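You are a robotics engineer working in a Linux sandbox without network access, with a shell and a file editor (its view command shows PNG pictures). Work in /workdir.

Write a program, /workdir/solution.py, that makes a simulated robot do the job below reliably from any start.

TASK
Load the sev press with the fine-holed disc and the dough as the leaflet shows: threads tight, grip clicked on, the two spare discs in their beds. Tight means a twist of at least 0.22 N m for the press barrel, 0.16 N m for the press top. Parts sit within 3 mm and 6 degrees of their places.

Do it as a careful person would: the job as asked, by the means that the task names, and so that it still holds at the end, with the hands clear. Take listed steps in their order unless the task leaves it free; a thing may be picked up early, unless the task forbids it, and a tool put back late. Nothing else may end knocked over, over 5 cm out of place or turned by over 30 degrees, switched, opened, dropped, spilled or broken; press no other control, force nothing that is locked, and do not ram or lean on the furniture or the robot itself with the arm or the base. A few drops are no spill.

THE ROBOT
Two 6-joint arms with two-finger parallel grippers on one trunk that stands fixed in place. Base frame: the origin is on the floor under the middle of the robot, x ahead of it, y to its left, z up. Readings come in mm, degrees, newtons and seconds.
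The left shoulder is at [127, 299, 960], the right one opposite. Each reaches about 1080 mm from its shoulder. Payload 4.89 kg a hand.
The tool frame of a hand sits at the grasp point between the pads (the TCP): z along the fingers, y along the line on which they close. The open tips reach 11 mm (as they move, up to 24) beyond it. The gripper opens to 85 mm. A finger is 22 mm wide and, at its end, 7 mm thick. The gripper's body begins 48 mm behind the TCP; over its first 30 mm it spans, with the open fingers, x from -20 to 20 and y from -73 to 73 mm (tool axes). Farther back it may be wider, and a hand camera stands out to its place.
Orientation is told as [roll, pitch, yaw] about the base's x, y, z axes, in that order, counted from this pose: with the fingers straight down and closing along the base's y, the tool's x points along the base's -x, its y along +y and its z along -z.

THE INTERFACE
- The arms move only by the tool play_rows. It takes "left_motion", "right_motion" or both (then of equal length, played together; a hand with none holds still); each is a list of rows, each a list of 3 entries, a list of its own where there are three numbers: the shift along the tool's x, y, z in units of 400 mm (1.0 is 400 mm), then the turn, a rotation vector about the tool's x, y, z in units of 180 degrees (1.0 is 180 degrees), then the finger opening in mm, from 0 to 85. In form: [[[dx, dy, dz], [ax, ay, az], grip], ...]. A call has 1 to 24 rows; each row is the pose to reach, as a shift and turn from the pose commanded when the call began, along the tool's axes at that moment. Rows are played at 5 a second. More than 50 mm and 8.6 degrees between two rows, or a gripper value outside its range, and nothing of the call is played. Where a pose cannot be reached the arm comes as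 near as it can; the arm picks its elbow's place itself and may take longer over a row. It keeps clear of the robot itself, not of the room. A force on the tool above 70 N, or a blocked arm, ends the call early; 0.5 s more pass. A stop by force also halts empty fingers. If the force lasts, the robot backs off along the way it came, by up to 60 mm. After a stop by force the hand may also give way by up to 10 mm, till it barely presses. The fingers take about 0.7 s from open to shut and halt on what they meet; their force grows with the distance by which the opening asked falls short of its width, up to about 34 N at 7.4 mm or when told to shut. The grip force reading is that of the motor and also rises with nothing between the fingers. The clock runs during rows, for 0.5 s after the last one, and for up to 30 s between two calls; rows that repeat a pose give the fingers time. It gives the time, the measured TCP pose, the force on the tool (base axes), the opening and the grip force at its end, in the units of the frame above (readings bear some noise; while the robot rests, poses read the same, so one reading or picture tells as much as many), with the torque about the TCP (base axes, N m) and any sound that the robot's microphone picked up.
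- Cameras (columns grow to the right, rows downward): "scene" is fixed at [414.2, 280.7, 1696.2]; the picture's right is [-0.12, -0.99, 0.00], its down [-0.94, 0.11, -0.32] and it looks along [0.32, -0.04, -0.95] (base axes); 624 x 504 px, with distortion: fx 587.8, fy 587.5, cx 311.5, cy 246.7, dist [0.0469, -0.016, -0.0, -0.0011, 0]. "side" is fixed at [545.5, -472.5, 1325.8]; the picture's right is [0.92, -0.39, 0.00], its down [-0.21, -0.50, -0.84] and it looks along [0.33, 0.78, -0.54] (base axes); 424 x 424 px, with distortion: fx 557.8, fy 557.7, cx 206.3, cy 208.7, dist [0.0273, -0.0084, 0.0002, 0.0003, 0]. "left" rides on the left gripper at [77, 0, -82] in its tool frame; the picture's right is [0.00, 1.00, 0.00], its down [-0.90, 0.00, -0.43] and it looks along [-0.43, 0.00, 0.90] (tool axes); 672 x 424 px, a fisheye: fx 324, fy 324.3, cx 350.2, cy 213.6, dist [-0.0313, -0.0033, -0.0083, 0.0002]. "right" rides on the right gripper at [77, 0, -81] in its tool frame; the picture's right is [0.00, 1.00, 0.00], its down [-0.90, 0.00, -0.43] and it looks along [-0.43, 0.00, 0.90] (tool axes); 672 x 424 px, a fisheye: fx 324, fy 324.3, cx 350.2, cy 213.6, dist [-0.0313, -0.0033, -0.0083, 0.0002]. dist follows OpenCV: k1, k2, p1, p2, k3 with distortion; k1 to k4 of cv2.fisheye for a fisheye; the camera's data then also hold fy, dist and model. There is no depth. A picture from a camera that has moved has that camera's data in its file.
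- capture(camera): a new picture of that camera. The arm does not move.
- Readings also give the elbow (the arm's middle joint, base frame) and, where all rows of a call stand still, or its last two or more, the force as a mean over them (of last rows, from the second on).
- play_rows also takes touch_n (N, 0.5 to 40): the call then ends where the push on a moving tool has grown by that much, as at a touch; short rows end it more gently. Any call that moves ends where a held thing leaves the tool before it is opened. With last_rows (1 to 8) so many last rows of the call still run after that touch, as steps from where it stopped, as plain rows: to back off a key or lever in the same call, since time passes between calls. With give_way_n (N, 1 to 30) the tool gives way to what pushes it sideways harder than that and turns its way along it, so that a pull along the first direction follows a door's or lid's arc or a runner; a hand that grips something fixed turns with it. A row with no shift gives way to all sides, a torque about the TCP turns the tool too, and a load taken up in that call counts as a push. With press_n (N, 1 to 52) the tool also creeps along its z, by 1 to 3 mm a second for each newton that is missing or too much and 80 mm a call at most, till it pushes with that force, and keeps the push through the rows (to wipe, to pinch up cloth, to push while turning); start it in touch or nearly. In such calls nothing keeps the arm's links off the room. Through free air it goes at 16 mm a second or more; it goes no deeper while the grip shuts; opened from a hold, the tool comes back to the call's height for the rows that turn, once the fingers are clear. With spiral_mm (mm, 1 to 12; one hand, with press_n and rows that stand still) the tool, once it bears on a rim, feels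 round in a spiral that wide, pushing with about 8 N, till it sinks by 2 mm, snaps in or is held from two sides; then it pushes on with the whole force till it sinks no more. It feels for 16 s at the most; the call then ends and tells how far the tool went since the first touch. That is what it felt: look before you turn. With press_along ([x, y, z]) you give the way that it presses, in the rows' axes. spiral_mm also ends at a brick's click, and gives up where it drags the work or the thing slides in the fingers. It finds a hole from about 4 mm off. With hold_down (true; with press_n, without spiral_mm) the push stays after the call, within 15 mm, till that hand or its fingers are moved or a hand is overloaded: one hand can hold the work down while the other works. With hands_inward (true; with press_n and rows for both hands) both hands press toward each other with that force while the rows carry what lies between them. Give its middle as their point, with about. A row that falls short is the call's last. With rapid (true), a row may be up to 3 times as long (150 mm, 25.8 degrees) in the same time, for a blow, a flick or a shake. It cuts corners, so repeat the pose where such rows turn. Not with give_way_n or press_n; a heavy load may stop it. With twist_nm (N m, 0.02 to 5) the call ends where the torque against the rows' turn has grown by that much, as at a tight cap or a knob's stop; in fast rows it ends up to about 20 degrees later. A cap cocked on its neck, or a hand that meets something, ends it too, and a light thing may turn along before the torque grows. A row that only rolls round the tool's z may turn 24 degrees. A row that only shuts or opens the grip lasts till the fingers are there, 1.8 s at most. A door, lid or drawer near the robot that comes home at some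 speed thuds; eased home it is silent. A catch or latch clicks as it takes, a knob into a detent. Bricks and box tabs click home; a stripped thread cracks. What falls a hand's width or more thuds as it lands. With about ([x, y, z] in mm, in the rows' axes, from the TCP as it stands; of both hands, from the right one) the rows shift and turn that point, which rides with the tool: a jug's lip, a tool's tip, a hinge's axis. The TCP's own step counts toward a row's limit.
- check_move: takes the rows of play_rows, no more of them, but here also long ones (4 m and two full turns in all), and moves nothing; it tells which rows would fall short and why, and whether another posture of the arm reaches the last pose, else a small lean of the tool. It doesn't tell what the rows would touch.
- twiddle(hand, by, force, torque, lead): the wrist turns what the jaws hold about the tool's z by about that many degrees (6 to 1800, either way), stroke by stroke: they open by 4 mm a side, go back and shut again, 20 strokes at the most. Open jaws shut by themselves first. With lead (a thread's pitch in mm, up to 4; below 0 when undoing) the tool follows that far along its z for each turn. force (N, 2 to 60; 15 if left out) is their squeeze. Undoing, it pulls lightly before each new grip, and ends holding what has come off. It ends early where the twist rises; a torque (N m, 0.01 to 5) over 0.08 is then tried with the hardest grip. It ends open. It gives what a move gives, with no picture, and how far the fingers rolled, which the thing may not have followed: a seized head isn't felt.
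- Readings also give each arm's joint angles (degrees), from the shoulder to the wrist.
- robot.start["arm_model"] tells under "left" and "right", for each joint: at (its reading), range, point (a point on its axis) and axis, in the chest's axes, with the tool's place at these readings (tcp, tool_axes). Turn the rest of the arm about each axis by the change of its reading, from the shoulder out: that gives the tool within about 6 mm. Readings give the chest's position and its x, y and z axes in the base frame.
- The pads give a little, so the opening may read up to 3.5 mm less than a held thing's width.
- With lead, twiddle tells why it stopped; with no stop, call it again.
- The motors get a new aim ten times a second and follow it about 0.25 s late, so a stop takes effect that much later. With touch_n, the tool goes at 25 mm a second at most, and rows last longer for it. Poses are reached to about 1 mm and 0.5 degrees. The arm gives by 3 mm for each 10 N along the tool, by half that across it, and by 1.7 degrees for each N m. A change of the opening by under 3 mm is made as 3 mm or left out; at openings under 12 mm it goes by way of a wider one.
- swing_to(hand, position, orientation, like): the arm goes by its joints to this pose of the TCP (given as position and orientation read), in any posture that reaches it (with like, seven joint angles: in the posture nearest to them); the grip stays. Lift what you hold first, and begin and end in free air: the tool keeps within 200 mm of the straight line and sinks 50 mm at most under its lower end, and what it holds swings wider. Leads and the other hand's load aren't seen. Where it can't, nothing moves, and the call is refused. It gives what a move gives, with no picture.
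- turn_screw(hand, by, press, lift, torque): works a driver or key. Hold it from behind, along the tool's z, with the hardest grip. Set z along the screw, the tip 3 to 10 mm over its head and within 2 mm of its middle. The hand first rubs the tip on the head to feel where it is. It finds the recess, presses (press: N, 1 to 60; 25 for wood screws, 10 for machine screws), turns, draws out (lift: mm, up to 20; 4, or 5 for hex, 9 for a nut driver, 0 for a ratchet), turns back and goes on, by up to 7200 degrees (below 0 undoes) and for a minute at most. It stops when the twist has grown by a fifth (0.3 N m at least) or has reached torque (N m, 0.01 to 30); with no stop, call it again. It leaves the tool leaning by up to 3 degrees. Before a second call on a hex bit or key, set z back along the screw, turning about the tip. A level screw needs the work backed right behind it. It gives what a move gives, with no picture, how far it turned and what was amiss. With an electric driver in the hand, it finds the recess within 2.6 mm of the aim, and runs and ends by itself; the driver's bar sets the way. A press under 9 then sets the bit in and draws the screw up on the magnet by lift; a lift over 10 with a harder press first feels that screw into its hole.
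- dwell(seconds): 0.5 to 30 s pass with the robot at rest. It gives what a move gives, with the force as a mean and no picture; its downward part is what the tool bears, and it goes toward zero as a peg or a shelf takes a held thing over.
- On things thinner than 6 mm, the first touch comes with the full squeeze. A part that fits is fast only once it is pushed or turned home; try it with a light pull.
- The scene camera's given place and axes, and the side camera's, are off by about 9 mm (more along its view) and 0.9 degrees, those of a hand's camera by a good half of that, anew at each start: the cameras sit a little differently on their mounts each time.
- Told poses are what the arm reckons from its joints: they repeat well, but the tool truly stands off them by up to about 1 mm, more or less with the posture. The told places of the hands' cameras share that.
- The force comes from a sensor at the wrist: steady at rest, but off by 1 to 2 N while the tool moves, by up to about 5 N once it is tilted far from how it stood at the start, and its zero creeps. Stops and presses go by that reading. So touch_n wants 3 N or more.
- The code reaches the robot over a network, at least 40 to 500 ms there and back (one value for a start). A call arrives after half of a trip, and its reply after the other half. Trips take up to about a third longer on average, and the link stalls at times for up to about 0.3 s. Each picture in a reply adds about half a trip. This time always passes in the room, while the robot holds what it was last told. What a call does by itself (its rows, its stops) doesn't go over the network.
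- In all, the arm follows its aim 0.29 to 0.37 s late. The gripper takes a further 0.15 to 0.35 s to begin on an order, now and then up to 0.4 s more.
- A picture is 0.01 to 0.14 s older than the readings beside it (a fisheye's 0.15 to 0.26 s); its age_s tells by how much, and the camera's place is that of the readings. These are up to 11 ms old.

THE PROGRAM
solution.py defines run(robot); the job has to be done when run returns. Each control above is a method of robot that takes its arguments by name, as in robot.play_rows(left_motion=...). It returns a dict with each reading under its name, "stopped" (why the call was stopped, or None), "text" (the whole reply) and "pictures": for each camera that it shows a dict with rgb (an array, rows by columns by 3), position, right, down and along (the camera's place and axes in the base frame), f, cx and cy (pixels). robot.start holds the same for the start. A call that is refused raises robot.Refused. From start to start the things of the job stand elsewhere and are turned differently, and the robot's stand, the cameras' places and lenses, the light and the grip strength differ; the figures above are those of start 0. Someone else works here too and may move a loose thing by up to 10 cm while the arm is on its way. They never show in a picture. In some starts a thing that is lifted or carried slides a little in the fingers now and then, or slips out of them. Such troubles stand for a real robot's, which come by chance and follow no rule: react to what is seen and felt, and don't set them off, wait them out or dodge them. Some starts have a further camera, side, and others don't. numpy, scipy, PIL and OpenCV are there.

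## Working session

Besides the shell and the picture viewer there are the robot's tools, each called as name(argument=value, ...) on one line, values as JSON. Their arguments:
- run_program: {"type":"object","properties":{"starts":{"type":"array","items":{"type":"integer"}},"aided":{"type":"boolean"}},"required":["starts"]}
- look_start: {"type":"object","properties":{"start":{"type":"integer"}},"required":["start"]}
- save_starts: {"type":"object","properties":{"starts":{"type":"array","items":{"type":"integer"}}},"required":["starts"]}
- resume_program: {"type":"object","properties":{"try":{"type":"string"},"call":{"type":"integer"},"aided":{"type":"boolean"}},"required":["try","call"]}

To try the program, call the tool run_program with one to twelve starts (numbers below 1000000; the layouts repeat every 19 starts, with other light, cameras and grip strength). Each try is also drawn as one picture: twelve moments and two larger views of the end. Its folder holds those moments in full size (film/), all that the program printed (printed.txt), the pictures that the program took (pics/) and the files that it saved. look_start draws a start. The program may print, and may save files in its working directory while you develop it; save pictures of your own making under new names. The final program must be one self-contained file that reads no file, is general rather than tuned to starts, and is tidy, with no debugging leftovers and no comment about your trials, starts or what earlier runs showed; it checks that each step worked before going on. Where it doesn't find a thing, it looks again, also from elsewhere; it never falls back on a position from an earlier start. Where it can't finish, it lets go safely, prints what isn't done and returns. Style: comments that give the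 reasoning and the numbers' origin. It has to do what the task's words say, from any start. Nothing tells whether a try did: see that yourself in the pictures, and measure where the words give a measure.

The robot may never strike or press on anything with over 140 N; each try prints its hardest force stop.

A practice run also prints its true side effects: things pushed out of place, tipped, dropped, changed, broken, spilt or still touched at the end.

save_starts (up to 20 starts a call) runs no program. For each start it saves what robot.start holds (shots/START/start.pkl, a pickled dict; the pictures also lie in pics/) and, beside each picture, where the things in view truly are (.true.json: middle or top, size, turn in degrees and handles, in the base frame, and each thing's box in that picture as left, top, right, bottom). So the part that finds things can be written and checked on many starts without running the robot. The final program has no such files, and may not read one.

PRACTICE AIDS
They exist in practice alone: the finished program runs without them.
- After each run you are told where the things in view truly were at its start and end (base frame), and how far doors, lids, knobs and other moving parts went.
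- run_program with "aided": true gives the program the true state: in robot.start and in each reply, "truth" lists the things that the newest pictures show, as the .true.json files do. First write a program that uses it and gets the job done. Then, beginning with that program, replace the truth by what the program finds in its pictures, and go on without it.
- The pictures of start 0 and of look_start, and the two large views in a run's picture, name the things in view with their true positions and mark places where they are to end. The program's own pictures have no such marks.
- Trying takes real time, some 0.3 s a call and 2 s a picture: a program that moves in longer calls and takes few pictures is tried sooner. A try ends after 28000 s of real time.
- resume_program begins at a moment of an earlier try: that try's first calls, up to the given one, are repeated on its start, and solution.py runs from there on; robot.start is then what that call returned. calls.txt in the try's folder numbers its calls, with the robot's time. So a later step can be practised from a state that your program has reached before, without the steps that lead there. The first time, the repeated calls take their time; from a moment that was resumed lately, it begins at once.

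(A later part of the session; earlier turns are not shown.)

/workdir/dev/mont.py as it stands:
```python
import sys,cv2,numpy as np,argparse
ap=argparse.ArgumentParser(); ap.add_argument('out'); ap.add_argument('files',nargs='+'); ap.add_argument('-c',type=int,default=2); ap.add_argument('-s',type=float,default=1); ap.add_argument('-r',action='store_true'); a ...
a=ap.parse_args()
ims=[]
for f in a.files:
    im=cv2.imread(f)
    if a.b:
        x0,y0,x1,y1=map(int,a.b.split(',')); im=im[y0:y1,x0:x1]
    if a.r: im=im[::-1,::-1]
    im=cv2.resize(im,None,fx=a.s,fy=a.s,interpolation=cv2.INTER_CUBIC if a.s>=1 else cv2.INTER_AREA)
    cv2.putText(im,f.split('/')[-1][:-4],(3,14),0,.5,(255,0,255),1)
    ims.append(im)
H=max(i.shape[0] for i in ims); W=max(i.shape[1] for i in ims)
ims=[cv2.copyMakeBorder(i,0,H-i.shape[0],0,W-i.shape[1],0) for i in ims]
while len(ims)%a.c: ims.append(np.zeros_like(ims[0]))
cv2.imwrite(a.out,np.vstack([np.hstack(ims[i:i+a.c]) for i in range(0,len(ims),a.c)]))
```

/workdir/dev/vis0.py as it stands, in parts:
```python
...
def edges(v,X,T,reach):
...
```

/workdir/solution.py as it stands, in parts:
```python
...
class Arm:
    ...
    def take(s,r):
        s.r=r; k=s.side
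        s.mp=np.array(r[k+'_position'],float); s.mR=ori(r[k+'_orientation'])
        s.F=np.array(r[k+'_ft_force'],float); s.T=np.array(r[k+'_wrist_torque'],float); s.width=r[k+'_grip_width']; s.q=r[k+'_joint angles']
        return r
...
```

run_program(starts=[5], aided=true)

```text
start 5: the program ran to its end; ended at 111 s after 61 calls; force stops 0; side effects: none; picture: runs/004_start5/film.png
truly, at the start (base frame, mm): sev press stand middle [864.0, 233.0, 754.0], turned -100.0 degrees; six-sided ring middle [727.0, 374.0, 749.0], turned -38.0 degrees; fine-holed disc middle [750.0, 190.0, 761.0], turned -90.0 degrees; potato dough roll middle [972.0, 155.0, 770.0], turned 102.0 degrees; plunger middle [925.0, 431.0, 795.0], turned 21.0 degrees; star disc middle [749.0, 112.0, 761.0], turned -90.0 degrees; slotted disc middle [750.0, 268.0, 761.0], turned -90.0 degrees; press barrel middle [723.0, 462.0, 792.0], turned 166.0 degrees; press top middle [820.0, 403.0, 753.0], turned 97.0 degrees; wooden palm grip middle [812.0, 41.0, 759.0], turned -86.0 degrees; folded blue t-shirt middle [875.0, -178.0, 771.0], turned -89.0 degrees; folded blue t-shirt middle [873.0, -175.0, 750.0], turned -91.0 degrees; disc board middle [750.0, 190.0, 750.0], turned -90.0 degrees; steel saucer middle [907.0, 50.0, 745.0], turned 180.0 degrees
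truly, at the end (base frame, mm): sev press stand middle [864.0, 233.0, 754.0], turned -100.0 degrees; six-sided ring middle [727.0, 374.0, 749.0], turned -38.0 degrees; fine-holed disc middle [750.0, 190.0, 761.0], turned -90.0 degrees; potato dough roll middle [973.0, 156.0, 770.0], turned 108.0 degrees; plunger middle [925.0, 431.0, 795.0], turned 21.0 degrees; star disc middle [749.0, 112.0, 761.0], turned -90.0 degrees; slotted disc middle [750.0, 268.0, 761.0], turned -90.0 degrees; press barrel middle [723.0, 462.0, 792.0], turned 166.0 degrees; press top middle [820.0, 403.0, 753.0], turned 97.0 degrees; wooden palm grip middle [812.0, 41.0, 759.0], turned -86.0 degrees; steel saucer middle [907.0, 50.0, 745.0], turned 180.0 degrees; sev press leaflet middle [1120.0, 234.0, 873.0], turned -92.0 degrees; disc board middle [750.0, 190.0, 750.0], turned -90.0 degrees; folded blue t-shirt middle [875.0, -178.0, 771.0], turned -89.0 degrees; folded blue t-shirt middle [873.0, -175.0, 750.0], turned -91.0 degrees; orange t-shirt middle [1114.0, -161.0, 773.0], its own corners (two of the hem, then the upper outer ends) [[1035.0, -168.0, 741.0], [1107.0, -157.0, 741.0], [1165.0, -260.0, 741.0], [1060.0, -85.0, 741.0]], the middle of its top edge [1199.0, -184.0, 745.0], 20% lying open
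 40.5 0.1 {'stopped': "stopped in row 13 (left hand): the force on the tool changed by as much as was asked; the commanded pose now lies on the row's line, as far along as the tool got", 'stopped in row 13 (left hand)': "the force on the tool changed by as much as was asked; the commanded pose now lies on the row's line, as far along as the tool got"}
  rest cmd [690.1 119.6 762.1] meas [690.1 119.5 762.1] [-0.1  0.  -0.1] F [0.  0.4 0.6] T [-0.06 -0.01  0.  ] w 40.5 0.0 {}
touch12 cmd [689.9 120.5 764.3] meas [689.9 120.5 764.3] [-0.1  0.  -0.1] F [0.  0.1 1.3] T [-0.03 -0.01  0.  ] w 12.3 0.1 {'stopped': "stopped in row 9 (left hand): the force on the tool changed by as much as was asked; the commanded pose now lies on the row's line, as far along as the tool got", 'stopped in row 9 (left hand)': "the force on the tool changed by as much as was asked; the commanded pose now lies on the row's line, as far along as the tool got"}
  rest cmd [689.9 120.5 764.3] meas [689.9 120.5 764.3] [-0.1  0.  -0.1] F [-0.3  0.3  0.3] T [-0.05 -0.06  0.  ] w 12.3 0.1 {}
{'name': 'potato dough roll', 'centre': [972.0, 155.0, 770.0], 'size': [41.0, 39.0, 60.0], 'yaw': 102.0, 'tilt': 0, 'foot_top_z': [740.0, 800.0]}
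 cmd [972. 155. 880.] meas [972.1 155.3 880.4] [  0.1 -24.8  -0. ] F [-0.5  0.  -0.1] T [-0.02 -0.07  0.03] w 59.6 0.2 {}
 cmd [968. 155. 790.] meas [967.9 154.9 790.7] [  0. -25.   0.] F [-0.3 -0.3  0. ] T [ 0.02 -0.03  0.05] w 59.6 0.0 {}
dough 44 cmd [968. 155. 790.] meas [967.9 154.9 790.8] [  0. -25.   0.] F [-0.3  0.  -0.5] T [-0.02 -0.07  0.05] w 43.6 0.0 {}
dough 41 cmd [968. 155. 790.] meas [967.9 154.9 790.8] [  0. -25.   0.] F [-0.3 -0.3  0.1] T [-0.01 -0.02  0.05] w 40.7 0.1 {}
dough 40 cmd [968. 155. 790.] meas [967.8 155.8 790.5] [  0. -25.   0.] F [-0.2 -0.4 -0.8] T [ 0.05 -0.08  0.05] w 39.6 0.0 {}
dough 39 cmd [968. 155. 790.] meas [967.8 155.8 790.5] [  0. -25.   0.] F [ 0.1 -0.1 -0.5] T [-0.01 -0.04  0.02] w 39.2 0.7 {}
dough 38 cmd [968. 155. 790.] meas [967.9 154.9 790.6] [  0. -25.   0.] F [-0.1  0.   0.1] T [ 0.   -0.02  0.02] w 38.1 0.6 {}
dough 37 cmd [967.8 154.9 790.9] meas [967.8 155.  790.9] [  0. -25.   0.] F [ 0.2  0.3 -0.4] T [0.02 0.   0.03] w 37.2 0.8 {}
dough 36 cmd [967.8 155.  790.9] meas [967.8 155.  790.7] [  0.  -24.9   0. ] F [ 0.1  0.1 -1.3] T [-0.03 -0.01  0.02] w 36.7 0.7 {}
{'name': 'potato dough roll', 'centre': [973.0, 156.0, 770.0], 'size': [41.0, 39.0, 60.0], 'yaw': 108.0, 'tilt': 0, 'foot_top_z': [740.0, 800.0]}
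```

```bash
cd /workdir; head -12 runs/004_start5/printed.txt | cut -c1-140; python3 dev/mont.py tmp/a.png $(ls runs/004_start5/pics/*left.png | tail -2) -r -s 1.5 -b 200,100,500,400
```

```text
touch85 cmd [690.  120.6 750.5] meas [690.  120.6 750.5] [ 0.   0.  -0.1] F [-0.3  0.1  1.4] T [-0.01 -0.03  0.01] w 85.1 0.3 {'stopped': "s
  rest cmd [690.  120.6 750.5] meas [690.1 120.6 750.5] [ 0.   0.  -0.1] F [-0.2  0.5  0.4] T [-0.09 -0.02  0.01] w 85.1 0.1 {}
touch65 cmd [690.3 120.  757.1] meas [690.3 120.  757.1] [ 0.   0.  -0.1] F [-0.1  0.2  0.8] T [-0.03 -0.01  0.  ] w 65.1 0.1 {'stopped': "s
  rest cmd [690.3 120.  757.1] meas [690.3 120.  757.2] [-0.1  0.  -0.1] F [0.  0.1 0.6] T [-0.03  0.    0.01] w 65.1 0.0 {}
touch57 cmd [690.4 119.9 759.3] meas [690.4 119.9 759.3] [ 0.   0.  -0.1] F [-0.1  0.5  1. ] T [-0.05 -0.02 -0.01] w 57.2 0.1 {'stopped': "s
  rest cmd [690.4 119.9 759.3] meas [690.5 119.9 759.3] [-0.1  0.  -0.1] F [-0.5  0.2  0.4] T [-0.03 -0.08 -0.01] w 57.2 0.0 {}
touch49 cmd [690.4 120.1 760.7] meas [690.4 120.1 760.7] [-0.1  0.  -0.1] F [-0.3  0.1  1.1] T [-0.03 -0.02  0.01] w 49.3 0.1 {'stopped': "s
  rest cmd [690.4 120.1 760.7] meas [690.4 120.1 760.7] [-0.1  0.  -0.1] F [ 0.  -0.1  1. ] T [0.01 0.01 0.  ] w 49.3 0.2 {}
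touch40 cmd [690.1 119.6 762.1] meas [690.1 119.6 762.1] [-0.1  0.  -0.1] F [-0.2  0.2  1.2] T [-0.03 -0.01 -0.01] w 40.5 0.1 {'stopped': "s
  rest cmd [690.1 119.6 762.1] meas [690.1 119.5 762.1] [-0.1  0.  -0.1] F [0.  0.4 0.6] T [-0.06 -0.01  0.  ] w 40.5 0.0 {}
touch12 cmd [689.9 120.5 764.3] meas [689.9 120.5 764.3] [-0.1  0.  -0.1] F [0.  0.1 1.3] T [-0.03 -0.01  0.  ] w 12.3 0.1 {'stopped': "stop
  rest cmd [689.9 120.5 764.3] meas [689.9 120.5 764.3] [-0.1  0.  -0.1] F [-0.3  0.3  0.3] T [-0.05 -0.06  0.  ] w 12.3 0.1 {}
```

View /workdir/tmp/a.png

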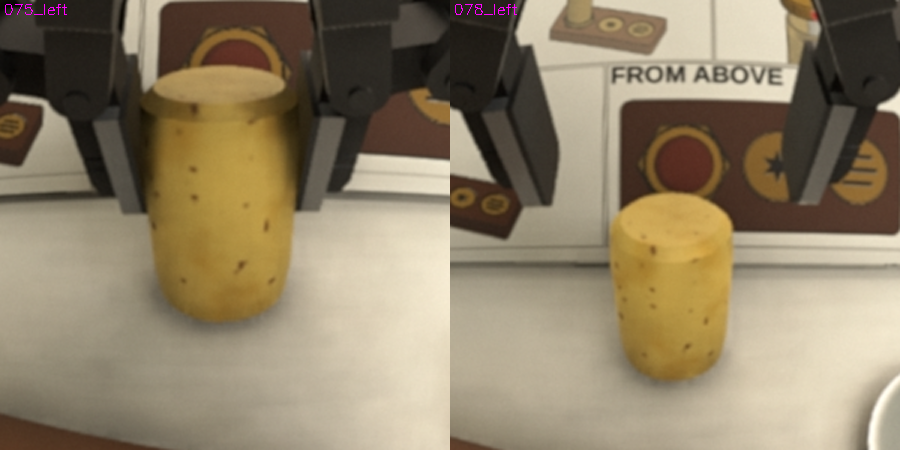

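```bash
cd /workdir && mkdir -p src
cat > src/a_head.py <<'EOF'
"""Loads the sev press as its leaflet shows.

The left hand does the work. It calibrates its camera on the stand, finds every part by fitting the
part's shape to the edges in its pictures, and looks again before each grasp and after each step.
Lengths are in mm, angles in degrees, forces in N, all in the base frame unless said otherwise.
"""
import itertools
from collections import namedtuple

import cv2
import numpy as np
from scipy.spatial.transform import Rotation


class Trouble(Exception):
    """A step did not go as planned."""


# ---------------------------------------------------------------- poses

UP = np.array([0.0, 0.0, 1.0])


def vec(*values):
    return np.array(values, float)


def norm(v):
    return np.linalg.norm(v, axis=-1)


def unit(v):
    return v / (norm(v)[..., None] + 1e-12)


def turn(rotvec):
    return Rotation.from_rotvec(rotvec, degrees=True).as_matrix()


def turn_between(a, b):
    """The rotation vector, in the axes a, that takes a to b."""
    return Rotation.from_matrix(a.T @ b).as_rotvec(degrees=True)


def wrap(angle, period=360.0):
    return (angle + period / 2) % period - period / 2


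class Pose(namedtuple("Pose", "p R")):
    """A place and its axes (the columns of R)."""

    def of(self, points):
        return np.asarray(points, float) @ self.R.T + self.p

    def into(self, points):
        return (np.asarray(points, float) - self.p) @ self.R

    def __matmul__(self, other):
        return Pose(self.of(other.p), self.R @ other.R)

    def inverse(self):
        return Pose(-self.p @ self.R, self.R.T)

    def shifted(self, shift):
        return Pose(self.p + shift, self.R)

    def raised(self, height):
        return self.shifted(height * UP)

    def at_height(self, z):
        return self.raised(z - self.p[2])

    def spun(self, angle):
        return Pose(self.p, turn(angle * UP) @ self.R)

    @property
    def yaw(self):
        return np.degrees(np.arctan2(-self.R[0, 1], self.R[1, 1]))

    @property
    def tilt(self):
        return np.degrees(np.arccos(np.clip(self.R[2, 2], -1, 1)))


def upright(p, yaw=0.0):
    return Pose(np.array(p, float), turn(yaw * UP))


FINGERS_DOWN = np.diag([-1.0, 1.0, -1.0])


def tool_axes(yaw, lean=0.0):
    """Fingers down; with a positive lean they point away from the camera's side of the hand."""
    return turn(yaw * UP) @ turn(vec(0, -lean, 0)) @ FINGERS_DOWN


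def tip_reach(opening):
    """How far the tips stand beyond the TCP: they swing on 57 mm links, from 11 (open) to 24."""
    return np.sqrt(57.1 ** 2 - (opening / 2 - 4.9) ** 2) - 32.5


def hand_boxes(opening):
    """Fingers, links and body of the gripper as (low corner, high corner) in the tool's axes."""
    half, tip = opening / 2, tip_reach(opening)
    one_side = [((-11, half, tip - 16), (11, half + 9, tip)),
                ((-11, half, tip - 38), (11, half + 16, tip - 16)),
                ((-20, half + 2, tip - 62), (20, half + 32, tip - 36)),
                ((-20, 12, -85), (20, 73, tip - 62))]
    other_side = [((a[0], -b[1], a[2]), (b[0], -a[1], b[2])) for a, b in one_side]
    return np.array(one_side + other_side + [((-38, -42, -150), (38, 42, -68))], float)


EOF
cat > src/b_parts.py <<'EOF'
# ---------------------------------------------------------------- the parts' shapes

def circle(radius, z, x=0.0, y=0.0, corners=48):
    a = np.arange(corners) * 2 * np.pi / corners
    return np.c_[x + radius * np.cos(a), y + radius * np.sin(a), np.full(corners, float(z))]


def hexagon(across_flats, z, x=0.0):
    return circle(across_flats / np.sqrt(3), z, x, corners=6)


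def lathe(*profile):
    """A convex round solid from (radius, height) pairs."""
    return np.vstack([circle(radius, z) for radius, z in profile])


def slab(length, width, heights, corner):
    return np.vstack([circle(corner, z, i * (length / 2 - corner), j * (width / 2 - corner), 16)
                      for z in heights for i in (-1, 1) for j in (-1, 1)])


# A part's origin is the middle of its underside. It is a union of convex solids, whose outline
# shows in a picture, with recesses (rim, depth) whose edges show too. Sizes are the kit's own.
Part = namedtuple("Part", "name solids recesses")

STAND_HEIGHT, POCKET_DEPTH, BED_DEPTH = 28.0, 5.6, 3.3
POCKET_X, BED_X = -62.0, {"star": 6.1, "slotted": 68.2}
POCKET = (hexagon(58.8, STAND_HEIGHT, POCKET_X), POCKET_DEPTH)
BEDS = {kind: (circle(25.95, STAND_HEIGHT, x), BED_DEPTH) for kind, x in BED_X.items()}
DISC_HEIGHT, POST_HEIGHT, POST_PITCH = 2.0, 20.0, 78.0
RING_HEIGHT, LIP_HEIGHT = 18.0, 3.0
BARREL_HEIGHT, BARREL_RADIUS = 105.0, 25.0
DOUGH_HEIGHT, PLUNGER_HEIGHT, TOP_HEIGHT, GRIP_HEIGHT = 60.0, 110.0, 26.0, 38.0

STAND = Part("stand", [slab(214, 96, (0, STAND_HEIGHT), 8)], [POCKET, *BEDS.values()])
BOARD = Part("disc board", [slab(200, 50, (0, 8), 2)], [])
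DISC = Part("disc", [lathe((24.5, 0), (24.5, DISC_HEIGHT))], [])
RING = Part("ring", [np.vstack([hexagon(57, 0), hexagon(57, 8)]), lathe((28.3, 8), (28.3, RING_HEIGHT))],
            [(circle(20, LIP_HEIGHT), LIP_HEIGHT)])
BARREL = Part("barrel", [lathe((24.3, 0), (25, 2), (25, 103), (24.3, BARREL_HEIGHT))], [])
DOUGH = Part("dough", [lathe((17, 0), (19.5, 3), (20, 30), (19.5, 57), (17, DOUGH_HEIGHT))], [])
PLUNGER = Part("plunger", [lathe((21.5, 0), (21.5, 6)), lathe((6, 6), (6, 108), (4.5, PLUNGER_HEIGHT))], [])
TOP = Part("top", [lathe((28.7, 0), (28.7, 15)), lathe((11, 15), (11, TOP_HEIGHT))],
           [(circle(6.7, TOP_HEIGHT), 0)])
GRIP = Part("grip", [lathe((13.7, 0), (13.7, 14)),
                     lathe((13.7, 14), (21, 21), (21, 29), (18, 34), (12, 37), (4, GRIP_HEIGHT))], [])


EOF
cat > src/c_view.py <<'EOF'
# ---------------------------------------------------------------- pictures and shape fitting

def sample(image, pixels, how=cv2.INTER_LINEAR):
    pixels = pixels.astype(np.float32)
    return cv2.remap(image, pixels[..., 0], pixels[..., 1], how)


class View:
    """One picture with its camera. `mount` (shift and turn in the camera's axes) corrects the told
    pose; all pictures of one camera share that array, so a calibration reaches them all."""

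    def __init__(self, picture, mount, position=None):
        axes = np.array([picture["right"], picture["down"], picture["along"]], float).T
        self.told = Pose(vec(*(picture["position"] if position is None else position)),
                         Rotation.from_matrix(axes).as_matrix())
        self.mount = mount
        self.focal = vec(picture["f"], picture.get("fy", picture["f"]))
        self.centre = vec(picture["cx"], picture["cy"])
        self.dist = np.array(picture.get("dist", np.zeros(5)), float)
        self.fisheye = picture.get("model") == "fisheye"
        self.rgb = cv2.GaussianBlur(np.asarray(picture["rgb"], np.float32), (0, 0), 0.7)
        self.usable = np.zeros(self.rgb.shape[:2], np.float32)
        self.usable[4:-4, 4:-4] = 1
        if self.fisheye:  # the lens's image circle ends about 60 degrees off its axis
            rows, columns = np.indices(self.usable.shape)
            self.usable[np.hypot(columns - self.centre[0], rows - self.centre[1]) > self.focal[0]] = 0

    @property
    def camera(self):
        return self.told @ Pose(self.mount[:3], turn(self.mount[3:]))

    def project(self, points):
        x, y, z = np.moveaxis(self.camera.into(points), -1, 0)
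        k = self.dist
        if self.fisheye:
            r = np.hypot(x, y) + 1e-9
            t = np.minimum(np.arctan2(r, z), 1.4)
            scale = t * np.polyval([k[3], k[2], k[1], k[0], 1], t * t) / r
            u, v = x * scale, y * scale
        else:
            x, y = np.clip(x / z, -1.2, 1.2), np.clip(y / z, -1.2, 1.2)
            r2 = x * x + y * y
            scale = np.polyval([k[4], k[1], k[0], 1], r2)
            u = x * scale + 2 * k[2] * x * y + k[3] * (r2 + 2 * x * x)
            v = y * scale + k[2] * (r2 + 2 * y * y) + 2 * k[3] * x * y
        return np.stack([u, v], -1) * self.focal + self.centre

    def hide(self, solid, margin=5):
        """Ignore the pixels that a convex solid covers."""
        hull = cv2.convexHull(np.round(self.project(solid)).astype(np.int32))
        cv2.fillConvexPoly(self.usable, hull, 0)
        cv2.polylines(self.usable, [hull], True, 0, 2 * margin)

    def outline(self, part, pose, spacing=2.5):
        """Points of the part's visible edges, `spacing` pixels apart, and their outward normals
        in the picture."""
        eye = self.camera.p
        ahead = unit(pose.p - eye)
        across = unit(np.cross(self.camera.R[:, 1], ahead))
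        pinhole = Pose(eye, np.c_[across, np.cross(ahead, across), ahead])

        def flat(points):  # a pinhole view, in which straight edges stay straight
            q = pinhole.into(points)
            return q[:, :2] / q[:, 2:] * self.focal[0]

        def trace(loop):
            loop = np.vstack([loop, loop[:1]])
            length = np.r_[0, np.cumsum(norm(np.diff(flat(loop), axis=0)))]
            marks = np.arange(spacing / 2, length[-1] - 0.1, spacing)
            return [np.stack([np.interp(marks + d, length, c) for c in loop.T], 1) for d in (0, 0.1)]

        solids = [pose.of(solid) for solid in part.solids]
        loops = [s[cv2.convexHull(flat(s).astype(np.float32), returnPoints=False)[:, 0]] for s in solids]
        pairs = []
        for loop in loops:
            points, onward = trace(loop)
            for other in (flat(o).astype(np.float32) for o in loops if o is not loop):
                shows = np.array([cv2.pointPolygonTest(other, tuple(q), True) < -0.5 for q in flat(points)], bool)
                points, onward = points[shows], onward[shows]
            pairs.append((points, onward))
        for rim, depth in part.recesses:
            # Where the recess's wall faces the camera, the clear edge is the one at the wall's foot.
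            points, onward = trace(pose.of(rim))
            faces = np.sum(np.cross(pose.R[:, 2], onward - points) * (eye - points), 1) > 0
            sink = np.outer(faces, depth * pose.R[:, 2])
            pairs.append((points - sink, onward - sink))
        points, onward = (np.vstack(column) for column in zip(*pairs))
        along = unit(self.project(onward) - self.project(points))
        return points, np.c_[along[:, 1], -along[:, 0]]

    def nearest_edges(self, pixels, normals, reach):
        """Along each normal, the offset of the strongest colour step within reach, and its height."""
        offsets = np.arange(-reach - 0.75, reach + 0.76, 0.25)
        profile = sample(self.rgb, pixels[:, None] + offsets[:, None] * normals[:, None], cv2.INTER_CUBIC)
        step = norm(profile[:, 4:] - profile[:, :-4])
        before, here, after = step[:, :-2], step[:, 1:-1], step[:, 2:]
        peaks = here * ((here >= before) & (here > after))
        best = np.argmax(peaks * np.exp(-0.5 * (offsets[3:-3] / reach) ** 2), 1)
        a, b, c, height = (x[np.arange(len(best)), best] for x in (before, here, after, peaks))
        return offsets[3:-3][best] + 0.125 * np.clip((c - a) / (2 * b - a - c + 1e-6), -1, 1), height


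# Which of a pose's six freedoms (shift x, y, z, turn x, y, z) a fit may use.
SLIDE, SLIDE_SPIN, SHIFT, SHIFT_SPIN, SHIFT_TILT = (
    np.eye(6)[list(axes)] for axes in ((0, 1), (0, 1, 5), (0, 1, 2), (0, 1, 2, 5), (0, 1, 2, 3, 4)))


def fit(views, part, pose, freedoms, reaches=(5, 3, 2, 2), calibrate=False):
    """Moves the pose, and with `calibrate` the camera's mount, till the part's edges lie on the
    pictures' edges. Gives the pose and the share of visible edge points that match within a pixel."""
    count, match = len(freedoms), 0.0
    for reach in reaches:
        slopes, misses, visible = [], [], 0
        for view in views:
            points, normals = view.outline(part, pose)
            pixels = view.project(points)
            miss, height = view.nearest_edges(pixels, normals, reach)
            shows = sample(view.usable, pixels[None])[0] > 0.99
            visible += shows.sum()
            keep = shows & (height > 5)  # grey levels per pixel: above the cameras' grain
            slope = np.stack([np.sum((view.project(points + 0.1 * e) - pixels) * normals, 1) * 10
                              for e in np.eye(3)], 1)
            columns = np.c_[slope, np.radians(np.cross(points - pose.p, slope))] @ freedoms.T
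            if calibrate:
                eye, axes = view.camera
                columns = np.c_[columns, -slope @ axes, -np.radians(np.cross(points - eye, slope)) @ axes]
            slopes.append(columns[keep])
            misses.append(miss[keep])
        slopes, misses = np.vstack(slopes), np.concatenate(misses)
        if len(misses) < 10:
            return pose, 0.0
        step = np.zeros(slopes.shape[1])
        for scale in np.geomspace(reach, max(0.5, reach / 5), 6):  # ever harder on stray edges
            weighted = slopes.T / (1 + ((misses - slopes @ step) / scale) ** 2)
            step = np.linalg.solve(weighted @ slopes + 0.05 * np.eye(len(step)), weighted @ misses)
        change = step[:count] @ freedoms
        pose = Pose(pose.p + change[:3], turn(change[3:]) @ pose.R)
        if calibrate:
            views[0].mount += step[count:]
        match = np.sum(np.abs(misses - slopes @ step) < 1) / visible
    return pose, match


def search(views, part, poses, radius, pitch=1.5):
    """Of the poses, each shifted sideways by up to `radius`, the one whose edges match best."""
    steps = np.arange(-(radius // pitch), radius // pitch + 1) * pitch
    shifts = np.array([(x, y, 0) for x in steps for y in steps if np.hypot(x, y) <= radius])
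    scores = np.zeros((len(poses), len(shifts)))
    for view, (index, pose) in itertools.product(views, enumerate(poses)):
        points, normals = view.outline(part, pose, 5)
        pixels = view.project(points + shifts[:, None])
        half = max(1.2, 0.7 * pitch * view.focal[0] / norm(pose.p - view.camera.p))
        step = norm(sample(view.rgb, pixels + half * normals) - sample(view.rgb, pixels - half * normals))
        # Steps count up to 40 grey levels, so that a whole outline beats a piece of a stark one.
        scores[index] += np.where(sample(view.usable, pixels) > 0.99, np.minimum(step, 40), 15).mean(1)
    index, shift = np.unravel_index(scores.argmax(), scores.shape)
    return poses[index].shifted(shifts[shift])


def disc_pattern(kind):
    """The edges of a disc's openings, drawn at 4 pixels a mm round the picture's middle."""
    if kind == "star":
        shapes = [circle(1, 0, corners=12)[:, :2] * np.tile([5.0, 11.5], 6)[:, None]]
    elif kind == "slotted":
        shapes = [vec((-x, y - 1.2), (x, y - 1.2), (x, y + 1.2), (-x, y + 1.2))
                  for x, y in ((12, -10), (16, 0), (12, 10))]
    else:
        shapes = [circle(0.9, 0, x, y, 8)[:, :2]
                  for n in range(5) for x, y, _ in circle(4.5 * n, 0, corners=max(1, 6 * n))]
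    drawing = np.zeros((169, 169), np.uint8)
    cv2.fillPoly(drawing, [np.round((s * 4 + 84) * 16).astype(np.int32) for s in shapes], 255, cv2.LINE_AA, 4)
    return edge_strength(cv2.GaussianBlur(drawing.astype(np.float32), (0, 0), 1.5))


def edge_strength(image):
    squares = sum(cv2.Sobel(image, cv2.CV_32F, *order) ** 2 for order in ((1, 0), (0, 1)))
    return np.sqrt(np.atleast_3d(squares).sum(2)) / 8


DISC_PERIOD = {"star": 60, "slotted": 180, "fine": 60}  # a turn by this leaves the pattern the same


def read_disc(view, pose):
    """Which disc lies at the pose: its kind, its pose turned like its pattern, and the likeness."""
    x, y = np.meshgrid(*[np.arange(-84, 85) / 4] * 2)
    pixels = view.project(pose.of(np.stack([x, y, np.full_like(x, DISC_HEIGHT - 0.5)], -1)))
    inside = (np.hypot(x, y) < 20.5) & (sample(view.usable, pixels) > 0.99)
    if inside.sum() < 5000:  # a quarter of the face
        return None, pose, 0.0
    seen = np.sqrt(edge_strength(sample(view.rgb, pixels))[inside])
    guesses = []
    for kind, period in DISC_PERIOD.items():
        pattern = np.sqrt(disc_pattern(kind))
        for angle in range(-period // 2, period // 2):
            turned = cv2.warpAffine(pattern, cv2.getRotationMatrix2D((84, 84), -angle, 1), (169, 169))
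            guesses.append((np.corrcoef(seen, turned[inside])[0, 1], kind, angle))
    likeness, kind, angle = max(guesses)
    return kind, pose @ upright((0, 0, 0), angle), likeness


EOF
cat > dev/lib.py <<'EOF'
import glob,pickle,sys,json
for f in sorted(glob.glob('/workdir/src/[a-y]_*.py')): exec(compile(open(f).read(),f,'exec'))
np.set_printoptions(precision=2,suppress=True,linewidth=170)
def overlay(view,items,centre=None,half=80,size=400):
    c=view.project(items[0][1].of(np.vstack(items[0][0].solids or [r[0] for r in items[0][0].recesses]).mean(0)) if centre is None else centre); s=size/(2*half)
    M=np.array([[s,0,size/2-s*c[0]],[0,s,size/2-s*c[1]]])
    im=cv2.warpAffine((view.rgb*(.6+.4*view.usable[...,None]))[...,::-1].astype(np.uint8),M,(size,size),flags=cv2.INTER_CUBIC)
    for (part,pose),col in zip(items,itertools.cycle([(255,0,0),(0,0,255),(0,160,0)])):
        for u in view.project(view.outline(part,pose,4)[0]): cv2.circle(im,tuple(np.round((M@[*u,1])*16).astype(int)),16,col,-1,cv2.LINE_AA,4)
    return im[::-1,::-1].copy()
def sheet(name,ims,c=4):
    ims=list(ims)
    while len(ims)%c: ims.append(np.zeros_like(ims[0]))
    cv2.imwrite(name,np.vstack([np.hstack(ims[i:i+c]) for i in range(0,len(ims),c)]))
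EOF
cat > tmp/t1.py <<'EOF'
exec(open('dev/lib.py').read())
import time
D=pickle.load(open('runs/003_start10/D.pkl','rb')); mount=np.zeros(6)
T={}
for d in D: T.update(d['truth'])
def view(d):
    tool=Pose(d['p'],d['R']); v=View(d['pic'],mount,tool.of(vec(77,0,-81)))
    for b in hand_boxes(d['w']): v.hide(tool.of(list(itertools.product(*b.T))))
    return v
vs=[view(d) for d in D]
def tp(n):
    t=T[n]
    if t['tilt']>45:
        R=turn(t['yaw']*UP)@turn(vec(0,90,0)); return Pose(vec(*t['centre'])-52.5*R[:,2],R)
    return upright([*t['centre'][:2],t['foot_top_z'][0]],t['yaw'])
t0=time.time()
for v in vs[:8]: print(search([v],STAND,[tp('sev press stand')],15).p)
print(time.time()-t0)
P=STAND._replace(solids=[])
p,m=fit(vs[:8],STAND,tp('sev press stand'),SHIFT_SPIN,(12,8,5),True);print(p.p,p.yaw,m,mount)
p,m=fit(vs[:8],P,p,SHIFT_SPIN,(4,3,2,2,2),True);print(p.p,p.yaw,m,mount,time.time()-t0)
q,m=fit(vs[:8],STAND._replace(recesses=[]),p,SHIFT_SPIN);print(q.p,q.yaw,m)
ims=[overlay(vs[0],[(STAND,p)],half=220),overlay(vs[52],[(STAND,p)],half=220)]
for k,n,part,fr in [(8,'six-sided ring',RING,SLIDE_SPIN),(12,'press top',TOP,SLIDE),(16,'potato dough roll',DOUGH,SLIDE),(20,'wooden palm grip',GRIP,SLIDE),(24,'fine-holed disc',DISC,SLIDE),(28,'star disc',DISC,SLIDE),(32,'slotted disc',DISC,SLIDE),(36,'press barrel',BARREL,SLIDE_SPIN),(40,'plunger',PLUNGER,SLIDE)]:
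    g=tp(n); p,m=fit(vs[k:k+4],part,g,SHIFT_SPIN if len(fr)==3 else SHIFT); print(n,p.p-g.p,round(wrap(p.yaw-g.yaw),1),round(m,2))
    out=[]
    for v in vs[k:k+4]:
        q=search([v],part,[p.shifted(vec(7,-8,0))],15); q,m=fit([v],part,q,fr); out.append(f'{(q.p-p.p)[:2]} {wrap(q.yaw-p.yaw):.1f} {m:.2f}')
        if part is DISC: kd,pp,l=read_disc(v,q); out[-1]+=f' {kd} {pp.yaw:.0f} {l:.2f}'
    print('    ',' | '.join(out))
    ims.append(overlay(vs[k],[(part,p)],half=130 if part in (BARREL,PLUNGER) else 75))
ims.append(overlay(vs[48],[(GRIP,tp('wooden palm grip'))],half=70))
sheet('tmp/a.png',ims)
EOF
python3 tmp/t1.py
```

```text
[822.5 238.5 740. ]
[822.5 238.5 740. ]
[827.  238.5 740. ]
[830.  241.5 740. ]
[819.5 243.  740. ]
[822.5 247.5 740. ]
[821.  238.5 740. ]
[821.  238.5 740. ]
0.07766318321228027
[824.71 242.93 740.3 ] 90.13670296455327 0.8988289498944135 [ 2.57  2.1  -0.46 -0.23  0.39  0.06]
[824.66 243.19 739.66] 90.54470115763064 0.9898042414355628 [ 2.91  1.77 -0.28 -0.28  0.31 -0.37] 0.22774219512939453
[824.69 242.26 740.54] 90.54680362046295 0.9498728659644025
six-sided ring [ 0.16 -0.5   0.37] -0.5 0.97
     [ 0.09 -0.04] 0.1 0.98 | [-0.07  0.21] 0.1 0.98 | [0.08 0.01] 0.0 0.99 | [-0.19 -0.16] 0.1 1.00
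press top [-0.17 -0.45 -1.88] 0.0 0.89
     [0.11 0.09] 0.0 0.90 | [-0.02 -0.13] 0.0 0.85 | [-0.08  0.14] 0.0 0.82 | [-0.01 -0.06] 0.0 0.98
potato dough roll [0.04 0.13 0.34] 0.0 0.86
     [ 0.18 -0.  ] 0.0 0.81 | [-0.45  0.1 ] 0.0 0.97 | [0.23 0.1 ] 0.0 0.89 | [-0.02 -0.27] 0.0 0.92
wooden palm grip [-0.08 -0.07  0.02] 0.0 0.99
     [-0.15  0.05] 0.0 1.00 | [-0.07 -0.02] 0.0 1.00 | [ 0.17 -0.01] 0.0 1.00 | [ 0.02 -0.1 ] 0.0 1.00
fine-holed disc [-0.3  -0.57  1.13] 0.0 0.94
     [ 0.03 -0.03] 0.0 1.00 fine -86 0.96 | [-0.08 -0.03] 0.0 0.97 fine -86 0.93 | [ 0.38 -0.01] 0.0 0.99 fine -86 0.95 | [-0.17  0.27] 0.0 0.93 fine -86 0.89
star disc [-0.1  -0.25  0.82] 0.0 0.98
     [-0.01  0.09] 0.0 1.00 star -86 0.93 | [-0.06  0.07] 0.0 0.98 star -86 0.88 | [ 0.13 -0.16] 0.0 0.97 star -86 0.84 | [-0.02 -0.13] 0.0 0.98 star -87 0.78
slotted disc [ 0.62 -0.63  0.77] 0.0 0.96
     [0.1 0.1] 0.0 1.00 slotted -86 0.95 | [-0.2  -0.05] 0.0 0.98 slotted -86 0.96 | [0.34 0.  ] 0.0 0.99 slotted -86 0.96 | [-0.22 -0.23] 0.0 0.93 slotted -86 0.93
press barrel [-0.15 -0.89 -0.35] 0.3 0.9
     [-0.01  0.02] -0.0 0.96 | [0.04 0.  ] 0.0 0.88 | [0.07 0.04] -0.1 0.94 | [-0.08 -0.02] 0.1 0.83
plunger [ 0.17 -0.58  0.2 ] 0.0 0.97
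     [-0.06 -0.06] 0.0 0.97 | [-0.04  0.13] 0.0 1.00 | [-0.06 -0.07] 0.0 0.97 | [0.2  0.16] 0.0 0.96
```

View /workdir/tmp/a.png

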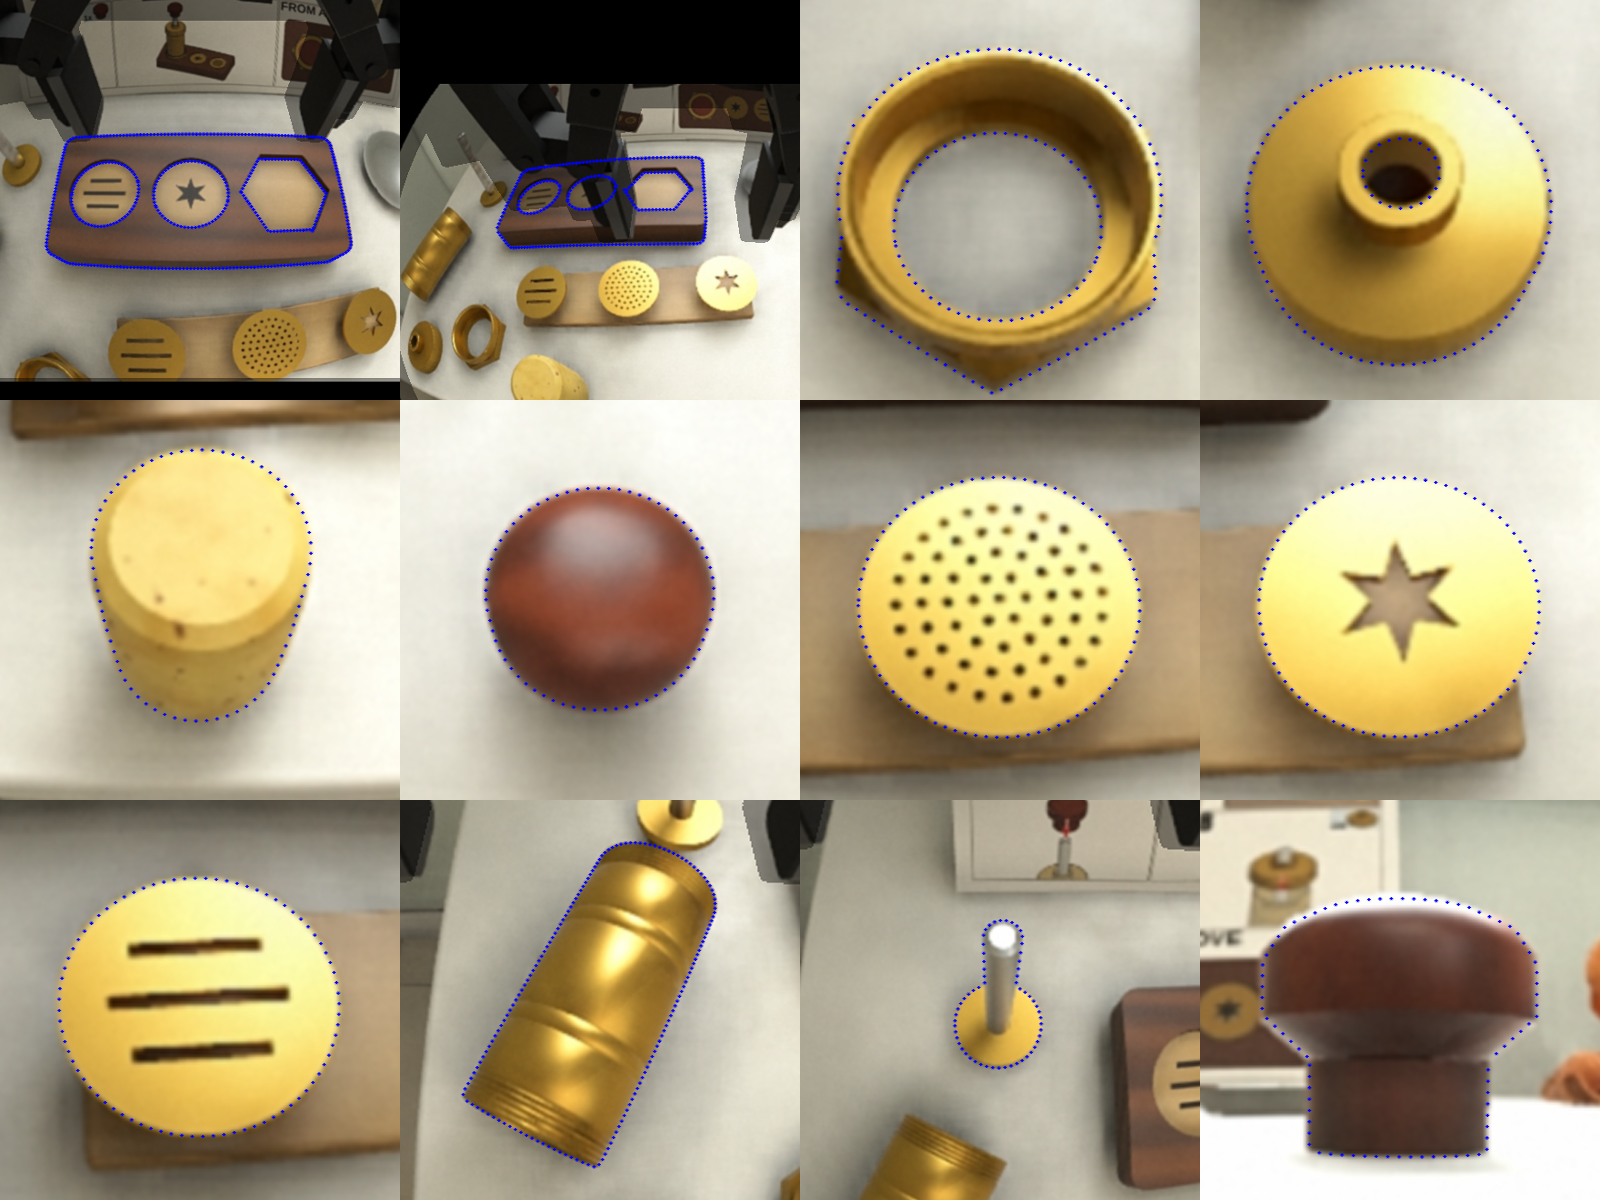

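```bash
cd /workdir && cat > src/d_hand.py <<'EOF'
# ---------------------------------------------------------------- the hand

CAMERA_PLACE = vec(77, 0, -81)  # in the tool's axes


class Hand:
    """One arm. Moves are planned from the pose last read, so no error builds up over stops."""

    def __init__(self, robot, side):
        self.robot, self.side = robot, side
        self.mount = np.zeros(6)
        self.opening = 85.0
        self.read(robot.start)

    def read(self, reply):
        def value(name):
            return np.array(reply[f"{self.side}_{name}"], float)

        axes = Rotation.from_euler("xyz", value("orientation"), degrees=True).as_matrix() @ FINGERS_DOWN
        self.pose = Pose(value("position"), axes)
        self.force, self.torque = value("ft_force"), value("wrist_torque")
        self.width, self.squeeze = float(value("grip_width")), float(value("grip_force"))
        self.reply = reply
        return reply

    def rows(self, poses):
        return [[(self.pose.into(pose.p) / 400).tolist(), (turn_between(self.pose.R, pose.R) / 180).tolist(),
                 float(self.opening)] for pose in poses]

    def play(self, poses, **options):
        """Plays the poses as rows. Gives the reason if that was stopped."""
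        for first in range(0, len(poses), 24):
            motion = {f"{self.side}_motion": self.rows(poses[first:first + 24])}
            if self.read(self.robot.play_rows(**motion, **options))["stopped"]:
                break
        return self.reply["stopped"]

    def path(self, targets, step, sweep=8.0):
        """Straight lines through the targets, in rows of at most `step` mm and `sweep` degrees. Yaw
        goes the way that the wrist can: never through 180."""
        poses = []
        for a, b in zip([self.pose, *targets], targets):
            lean_a, lean_b = a.spun(-a.yaw).R, b.spun(-b.yaw).R
            lean, yaw = turn_between(lean_a, lean_b), b.yaw - a.yaw
            count = int(max(norm(b.p - a.p) / step, np.hypot(norm(lean), yaw) / sweep)) + 1
            poses += [Pose(a.p + t * (b.p - a.p), lean_a @ turn(t * lean)).spun(a.yaw + t * yaw)
                      for t in np.arange(1, count + 1) / count]
        return poses

    def move(self, *targets, step=40.0, sweep=8.0, **options):
        return self.play(self.path(targets, step, sweep), **options)

    def open_to(self, opening):
        self.opening = float(np.clip(opening, 0, 85))
        self.play([self.pose] * 2)

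    def look(self):
        """A picture from the hand's camera, with the fingers blanked out. Its place is taken from the
        tool's reading, so that what is seen and where the tool is sent share one frame."""
        picture = self.robot.capture(camera=self.side)["pictures"][self.side]
        view = View(picture, self.mount, self.pose.of(CAMERA_PLACE))
        for box in hand_boxes(self.width):
            view.hide(self.pose.of(list(itertools.product(*box.T))))
        return view


EOF
cat > dev/dbg.py <<'EOF'
import pickle,traceback
np.set_printoptions(precision=2,suppress=True,linewidth=200)
class Spy:
    def __init__(s,robot):
        s._r=robot; s.start=robot.start; s.Refused=robot.Refused; s.T={t['name']:t for t in robot.start.get('truth',[])}; s.D=[]; s.last=robot.start; s.n=0
    def __getattr__(s,k):
        def f(**kw):
            r=getattr(s._r,k)(**kw); s.n+=1
            s.T.update({t['name']:t for t in r.get('truth') or []})
            if k=='capture': s.D.append(dict(n=s.n,cam=kw['camera'],pic=r['pictures'][kw['camera']],read={a:b for a,b in s.last.items() if a.startswith('left')},truth={t['name']:t for t in r.get('truth') or []}))
            elif 'left_position' in r: s.last=r
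            return r
        return f
def show(h,tag=''):
    ex={k:v for k,v in h.reply.items() if not k.startswith(('left','right','chest','text','time','pictures','truth','arm_model','stopped in')) and v}
    print(f'[{h.robot.n}]',tag,h.pose.p,Rotation.from_matrix(h.pose.R@FINGERS_DOWN).as_euler('xyz',degrees=True).round(1),'F',h.force,'T',h.torque,'w',h.width,h.squeeze,ex or '')
def tp(robot,n):
    t=robot.T[n]
    if t['tilt']>45:
        R=turn(t['yaw']*UP)@turn(vec(0,90,0)); return Pose(vec(*t['centre'])-52.5*R[:,2],R)
    return upright([*t['centre'][:2],t['foot_top_z'][0]],t['yaw'])
def tr(robot,*ns):
    for n in ns: t=robot.T[n]; print('   true',n,t['centre'],t['yaw'],t['tilt'],t['foot_top_z'])
def run(robot):
    robot=Spy(robot)
    try: main(robot)
    except Exception: print(traceback.format_exc())
    pickle.dump(robot.D,open('D.pkl','wb'))
def above(p,h,yaw=0,back=20,lean=0):
    R=tool_axes(yaw,lean); return Pose(p+h*UP+back*tool_axes(yaw)[:,0]-R@CAMERA_PLACE,R)
def calib(robot,h):
    s=tp(robot,'sev press stand'); vs=[]
    for yaw,lean,ht,back in [(0,15,170,100),(90,0,170,50),(-90,0,170,50),(0,0,170,30)]:
        h.move(above(s.p+28*UP,ht,yaw,back,lean)); vs.append(h.look())
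    s,m=fit(vs,STAND,s,SHIFT_SPIN,(14,10,8,5),True)
    s,m=fit(vs,STAND._replace(solids=[]),s,SHIFT_SPIN,(4,3,2,2,2),True); print('stand',s.p,s.yaw,m,'mount',list(h.mount.round(3))); tr(robot,'sev press stand')
    return s
def locate(h,part,g,ht,yaw,fr=SLIDE,back=30):
    t=above(g.p,ht,yaw,back); z=max(t.p[2],h.pose.p[2],900)
    h.move(h.pose.at_height(z),t.at_height(z),t); v=h.look(); p,m=fit([v],part,g,fr); print(part.name,p.p,round(p.yaw,1),round(m,2)); return p,v
def inhand(h,part,rel,fr=SHIFT_TILT):
    v=h.look(); p,m=fit([v],part,h.pose@rel,fr); q=h.pose.inverse()@p
    print('  in hand',q.p,'vs',rel.p,'rot',rel.R@turn_between(rel.R,q.R),round(m,2)); return q
EOF
cat > dev/e1.py <<'EOF'
def main(robot):
    h=Hand(robot,'left'); r=Hand(robot,'right'); r.move(Pose(vec(480,-330,1080),tool_axes(0)))
    s=calib(robot,h); z0=s.p[2]
    for d in (.4,.4,.4,.4,-.4,-.4,-.4,-.4,-.4,.4,.4):
        h.move(h.pose.shifted(vec(d,d,0))); show(h,'nudge %.1f'%d)
    def disc(name,target,zrim,depth):
        g=tp(robot,name); g=g.at_height(z0+20.4); yaw=wrap(g.yaw+90,180)
        h.opening=62
        p,v=locate(h,DISC,g,135,yaw); k,p,l=read_disc(v,p); print(k,p.yaw,l)
        t=Pose(p.p+(tip_reach(49)-depth)*UP,tool_axes(yaw)); h.move(t.raised(30),t.raised(5)); h.move(t); show(h,'at')
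        h.open_to(40); show(h,'shut'); rel=h.pose.inverse()@p; rel.p[1]=0
        inhand(h,DISC,rel); h.move(t.raised(50),step=15); show(h,'lift'); inhand(h,DISC,rel); inhand(h,DISC,rel,SHIFT); q=inhand(h,DISC,rel,SLIDE)
        target=target.spun(wrap(target.yaw-p.yaw,DISC_PERIOD[k])+p.yaw-target.yaw)
        t=(target@q.inverse()).at_height(zrim+tip_reach(49)); h.move(t.raised(40),t.raised(8),step=20); h.move(t.raised(2.5),step=3); show(h,'hover'); print('   want',t.p)
        h.move(t.raised(-3),step=.7,touch_n=3); show(h,'touch'); inhand(h,DISC,q)
        h.open_to(56); show(h,'open'); h.move(t.raised(40)); p,v=locate(h,DISC,target,150,0); tr(robot,name); print('   target',target.p,target.yaw)
    disc('star disc',s@upright((BED_X['star'],0,28-BED_DEPTH)),z0+28,1.5)
    disc('slotted disc',s@upright((BED_X['slotted'],0,28-BED_DEPTH)),z0+28,5)
    h.opening=75; g=tp(robot,'six-sided ring').at_height(z0); p,v=locate(h,RING,g,150,0,SLIDE_SPIN)
    yaw=wrap(p.yaw+90,60)-90; t=Pose(p.p+(tip_reach(57)+9)*UP,tool_axes(yaw)); h.move(h.pose.raised(60),t.raised(110),t.raised(5)); h.move(t); h.open_to(45); show(h,'ring shut'); rel=h.pose.inverse()@p; rel.p[1]=0
    h.move(t.raised(60),step=15); inhand(h,RING,rel); q=inhand(h,RING,rel,SLIDE_SPIN)
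    seat=s@upright((POCKET_X,0,28-POCKET_DEPTH)); seat=seat.spun(wrap(seat.yaw-p.yaw,60)+p.yaw-seat.yaw)
    t=seat@q.inverse(); h.move(t.raised(40),t.raised(14),step=20); h.move(t.raised(8),step=3); show(h,'hover'); print('   want',t.p)
    h.move(t.raised(-3),step=1,touch_n=4); show(h,'touch'); h.open_to(66); h.move(t.raised(40)); ring,v=locate(h,RING,seat,150,0,SLIDE_SPIN); tr(robot,'six-sided ring'); print('   target',seat.p,seat.yaw)
    disc('fine-holed disc',ring.raised(3),ring.p[2]+18,1.5)
    h.opening=70; g=tp(robot,'press barrel').at_height(z0); p,v=locate(h,BARREL,g,240,0)
    t=Pose(p.p+(tip_reach(50)+80)*UP,tool_axes(0)); h.move(t.raised(50),t.raised(5)); h.move(t); h.open_to(40); show(h,'barrel shut'); rel=h.pose.inverse()@p; rel.p[1]=0
    h.move(t.raised(60),step=15); inhand(h,BARREL,rel); q=inhand(h,BARREL,rel,SLIDE)
    t=Pose(ring.p+18*UP,p.R)@q.inverse(); h.move(t.raised(20),step=20); h.move(t.raised(3),step=5); show(h,'hover'); print('   want',t.p)
    h.move(t.raised(-16),step=1,touch_n=4); show(h,'touch'); h.look(); tr(robot,'press barrel')
    h.read(robot.twiddle(hand='left',by=360,force=30,torque=0.3,lead=2)); show(h,'twiddle'); print(h.reply['text']); h.look(); tr(robot,'press barrel','sev press stand')
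EOF
cat > dev/exp.sh <<'EOF'
cd /workdir; cat src/[a-d]_*.py dev/dbg.py dev/$1.py > solution.py
EOF
sh dev/exp.sh e1
```

```text
(no output)
```

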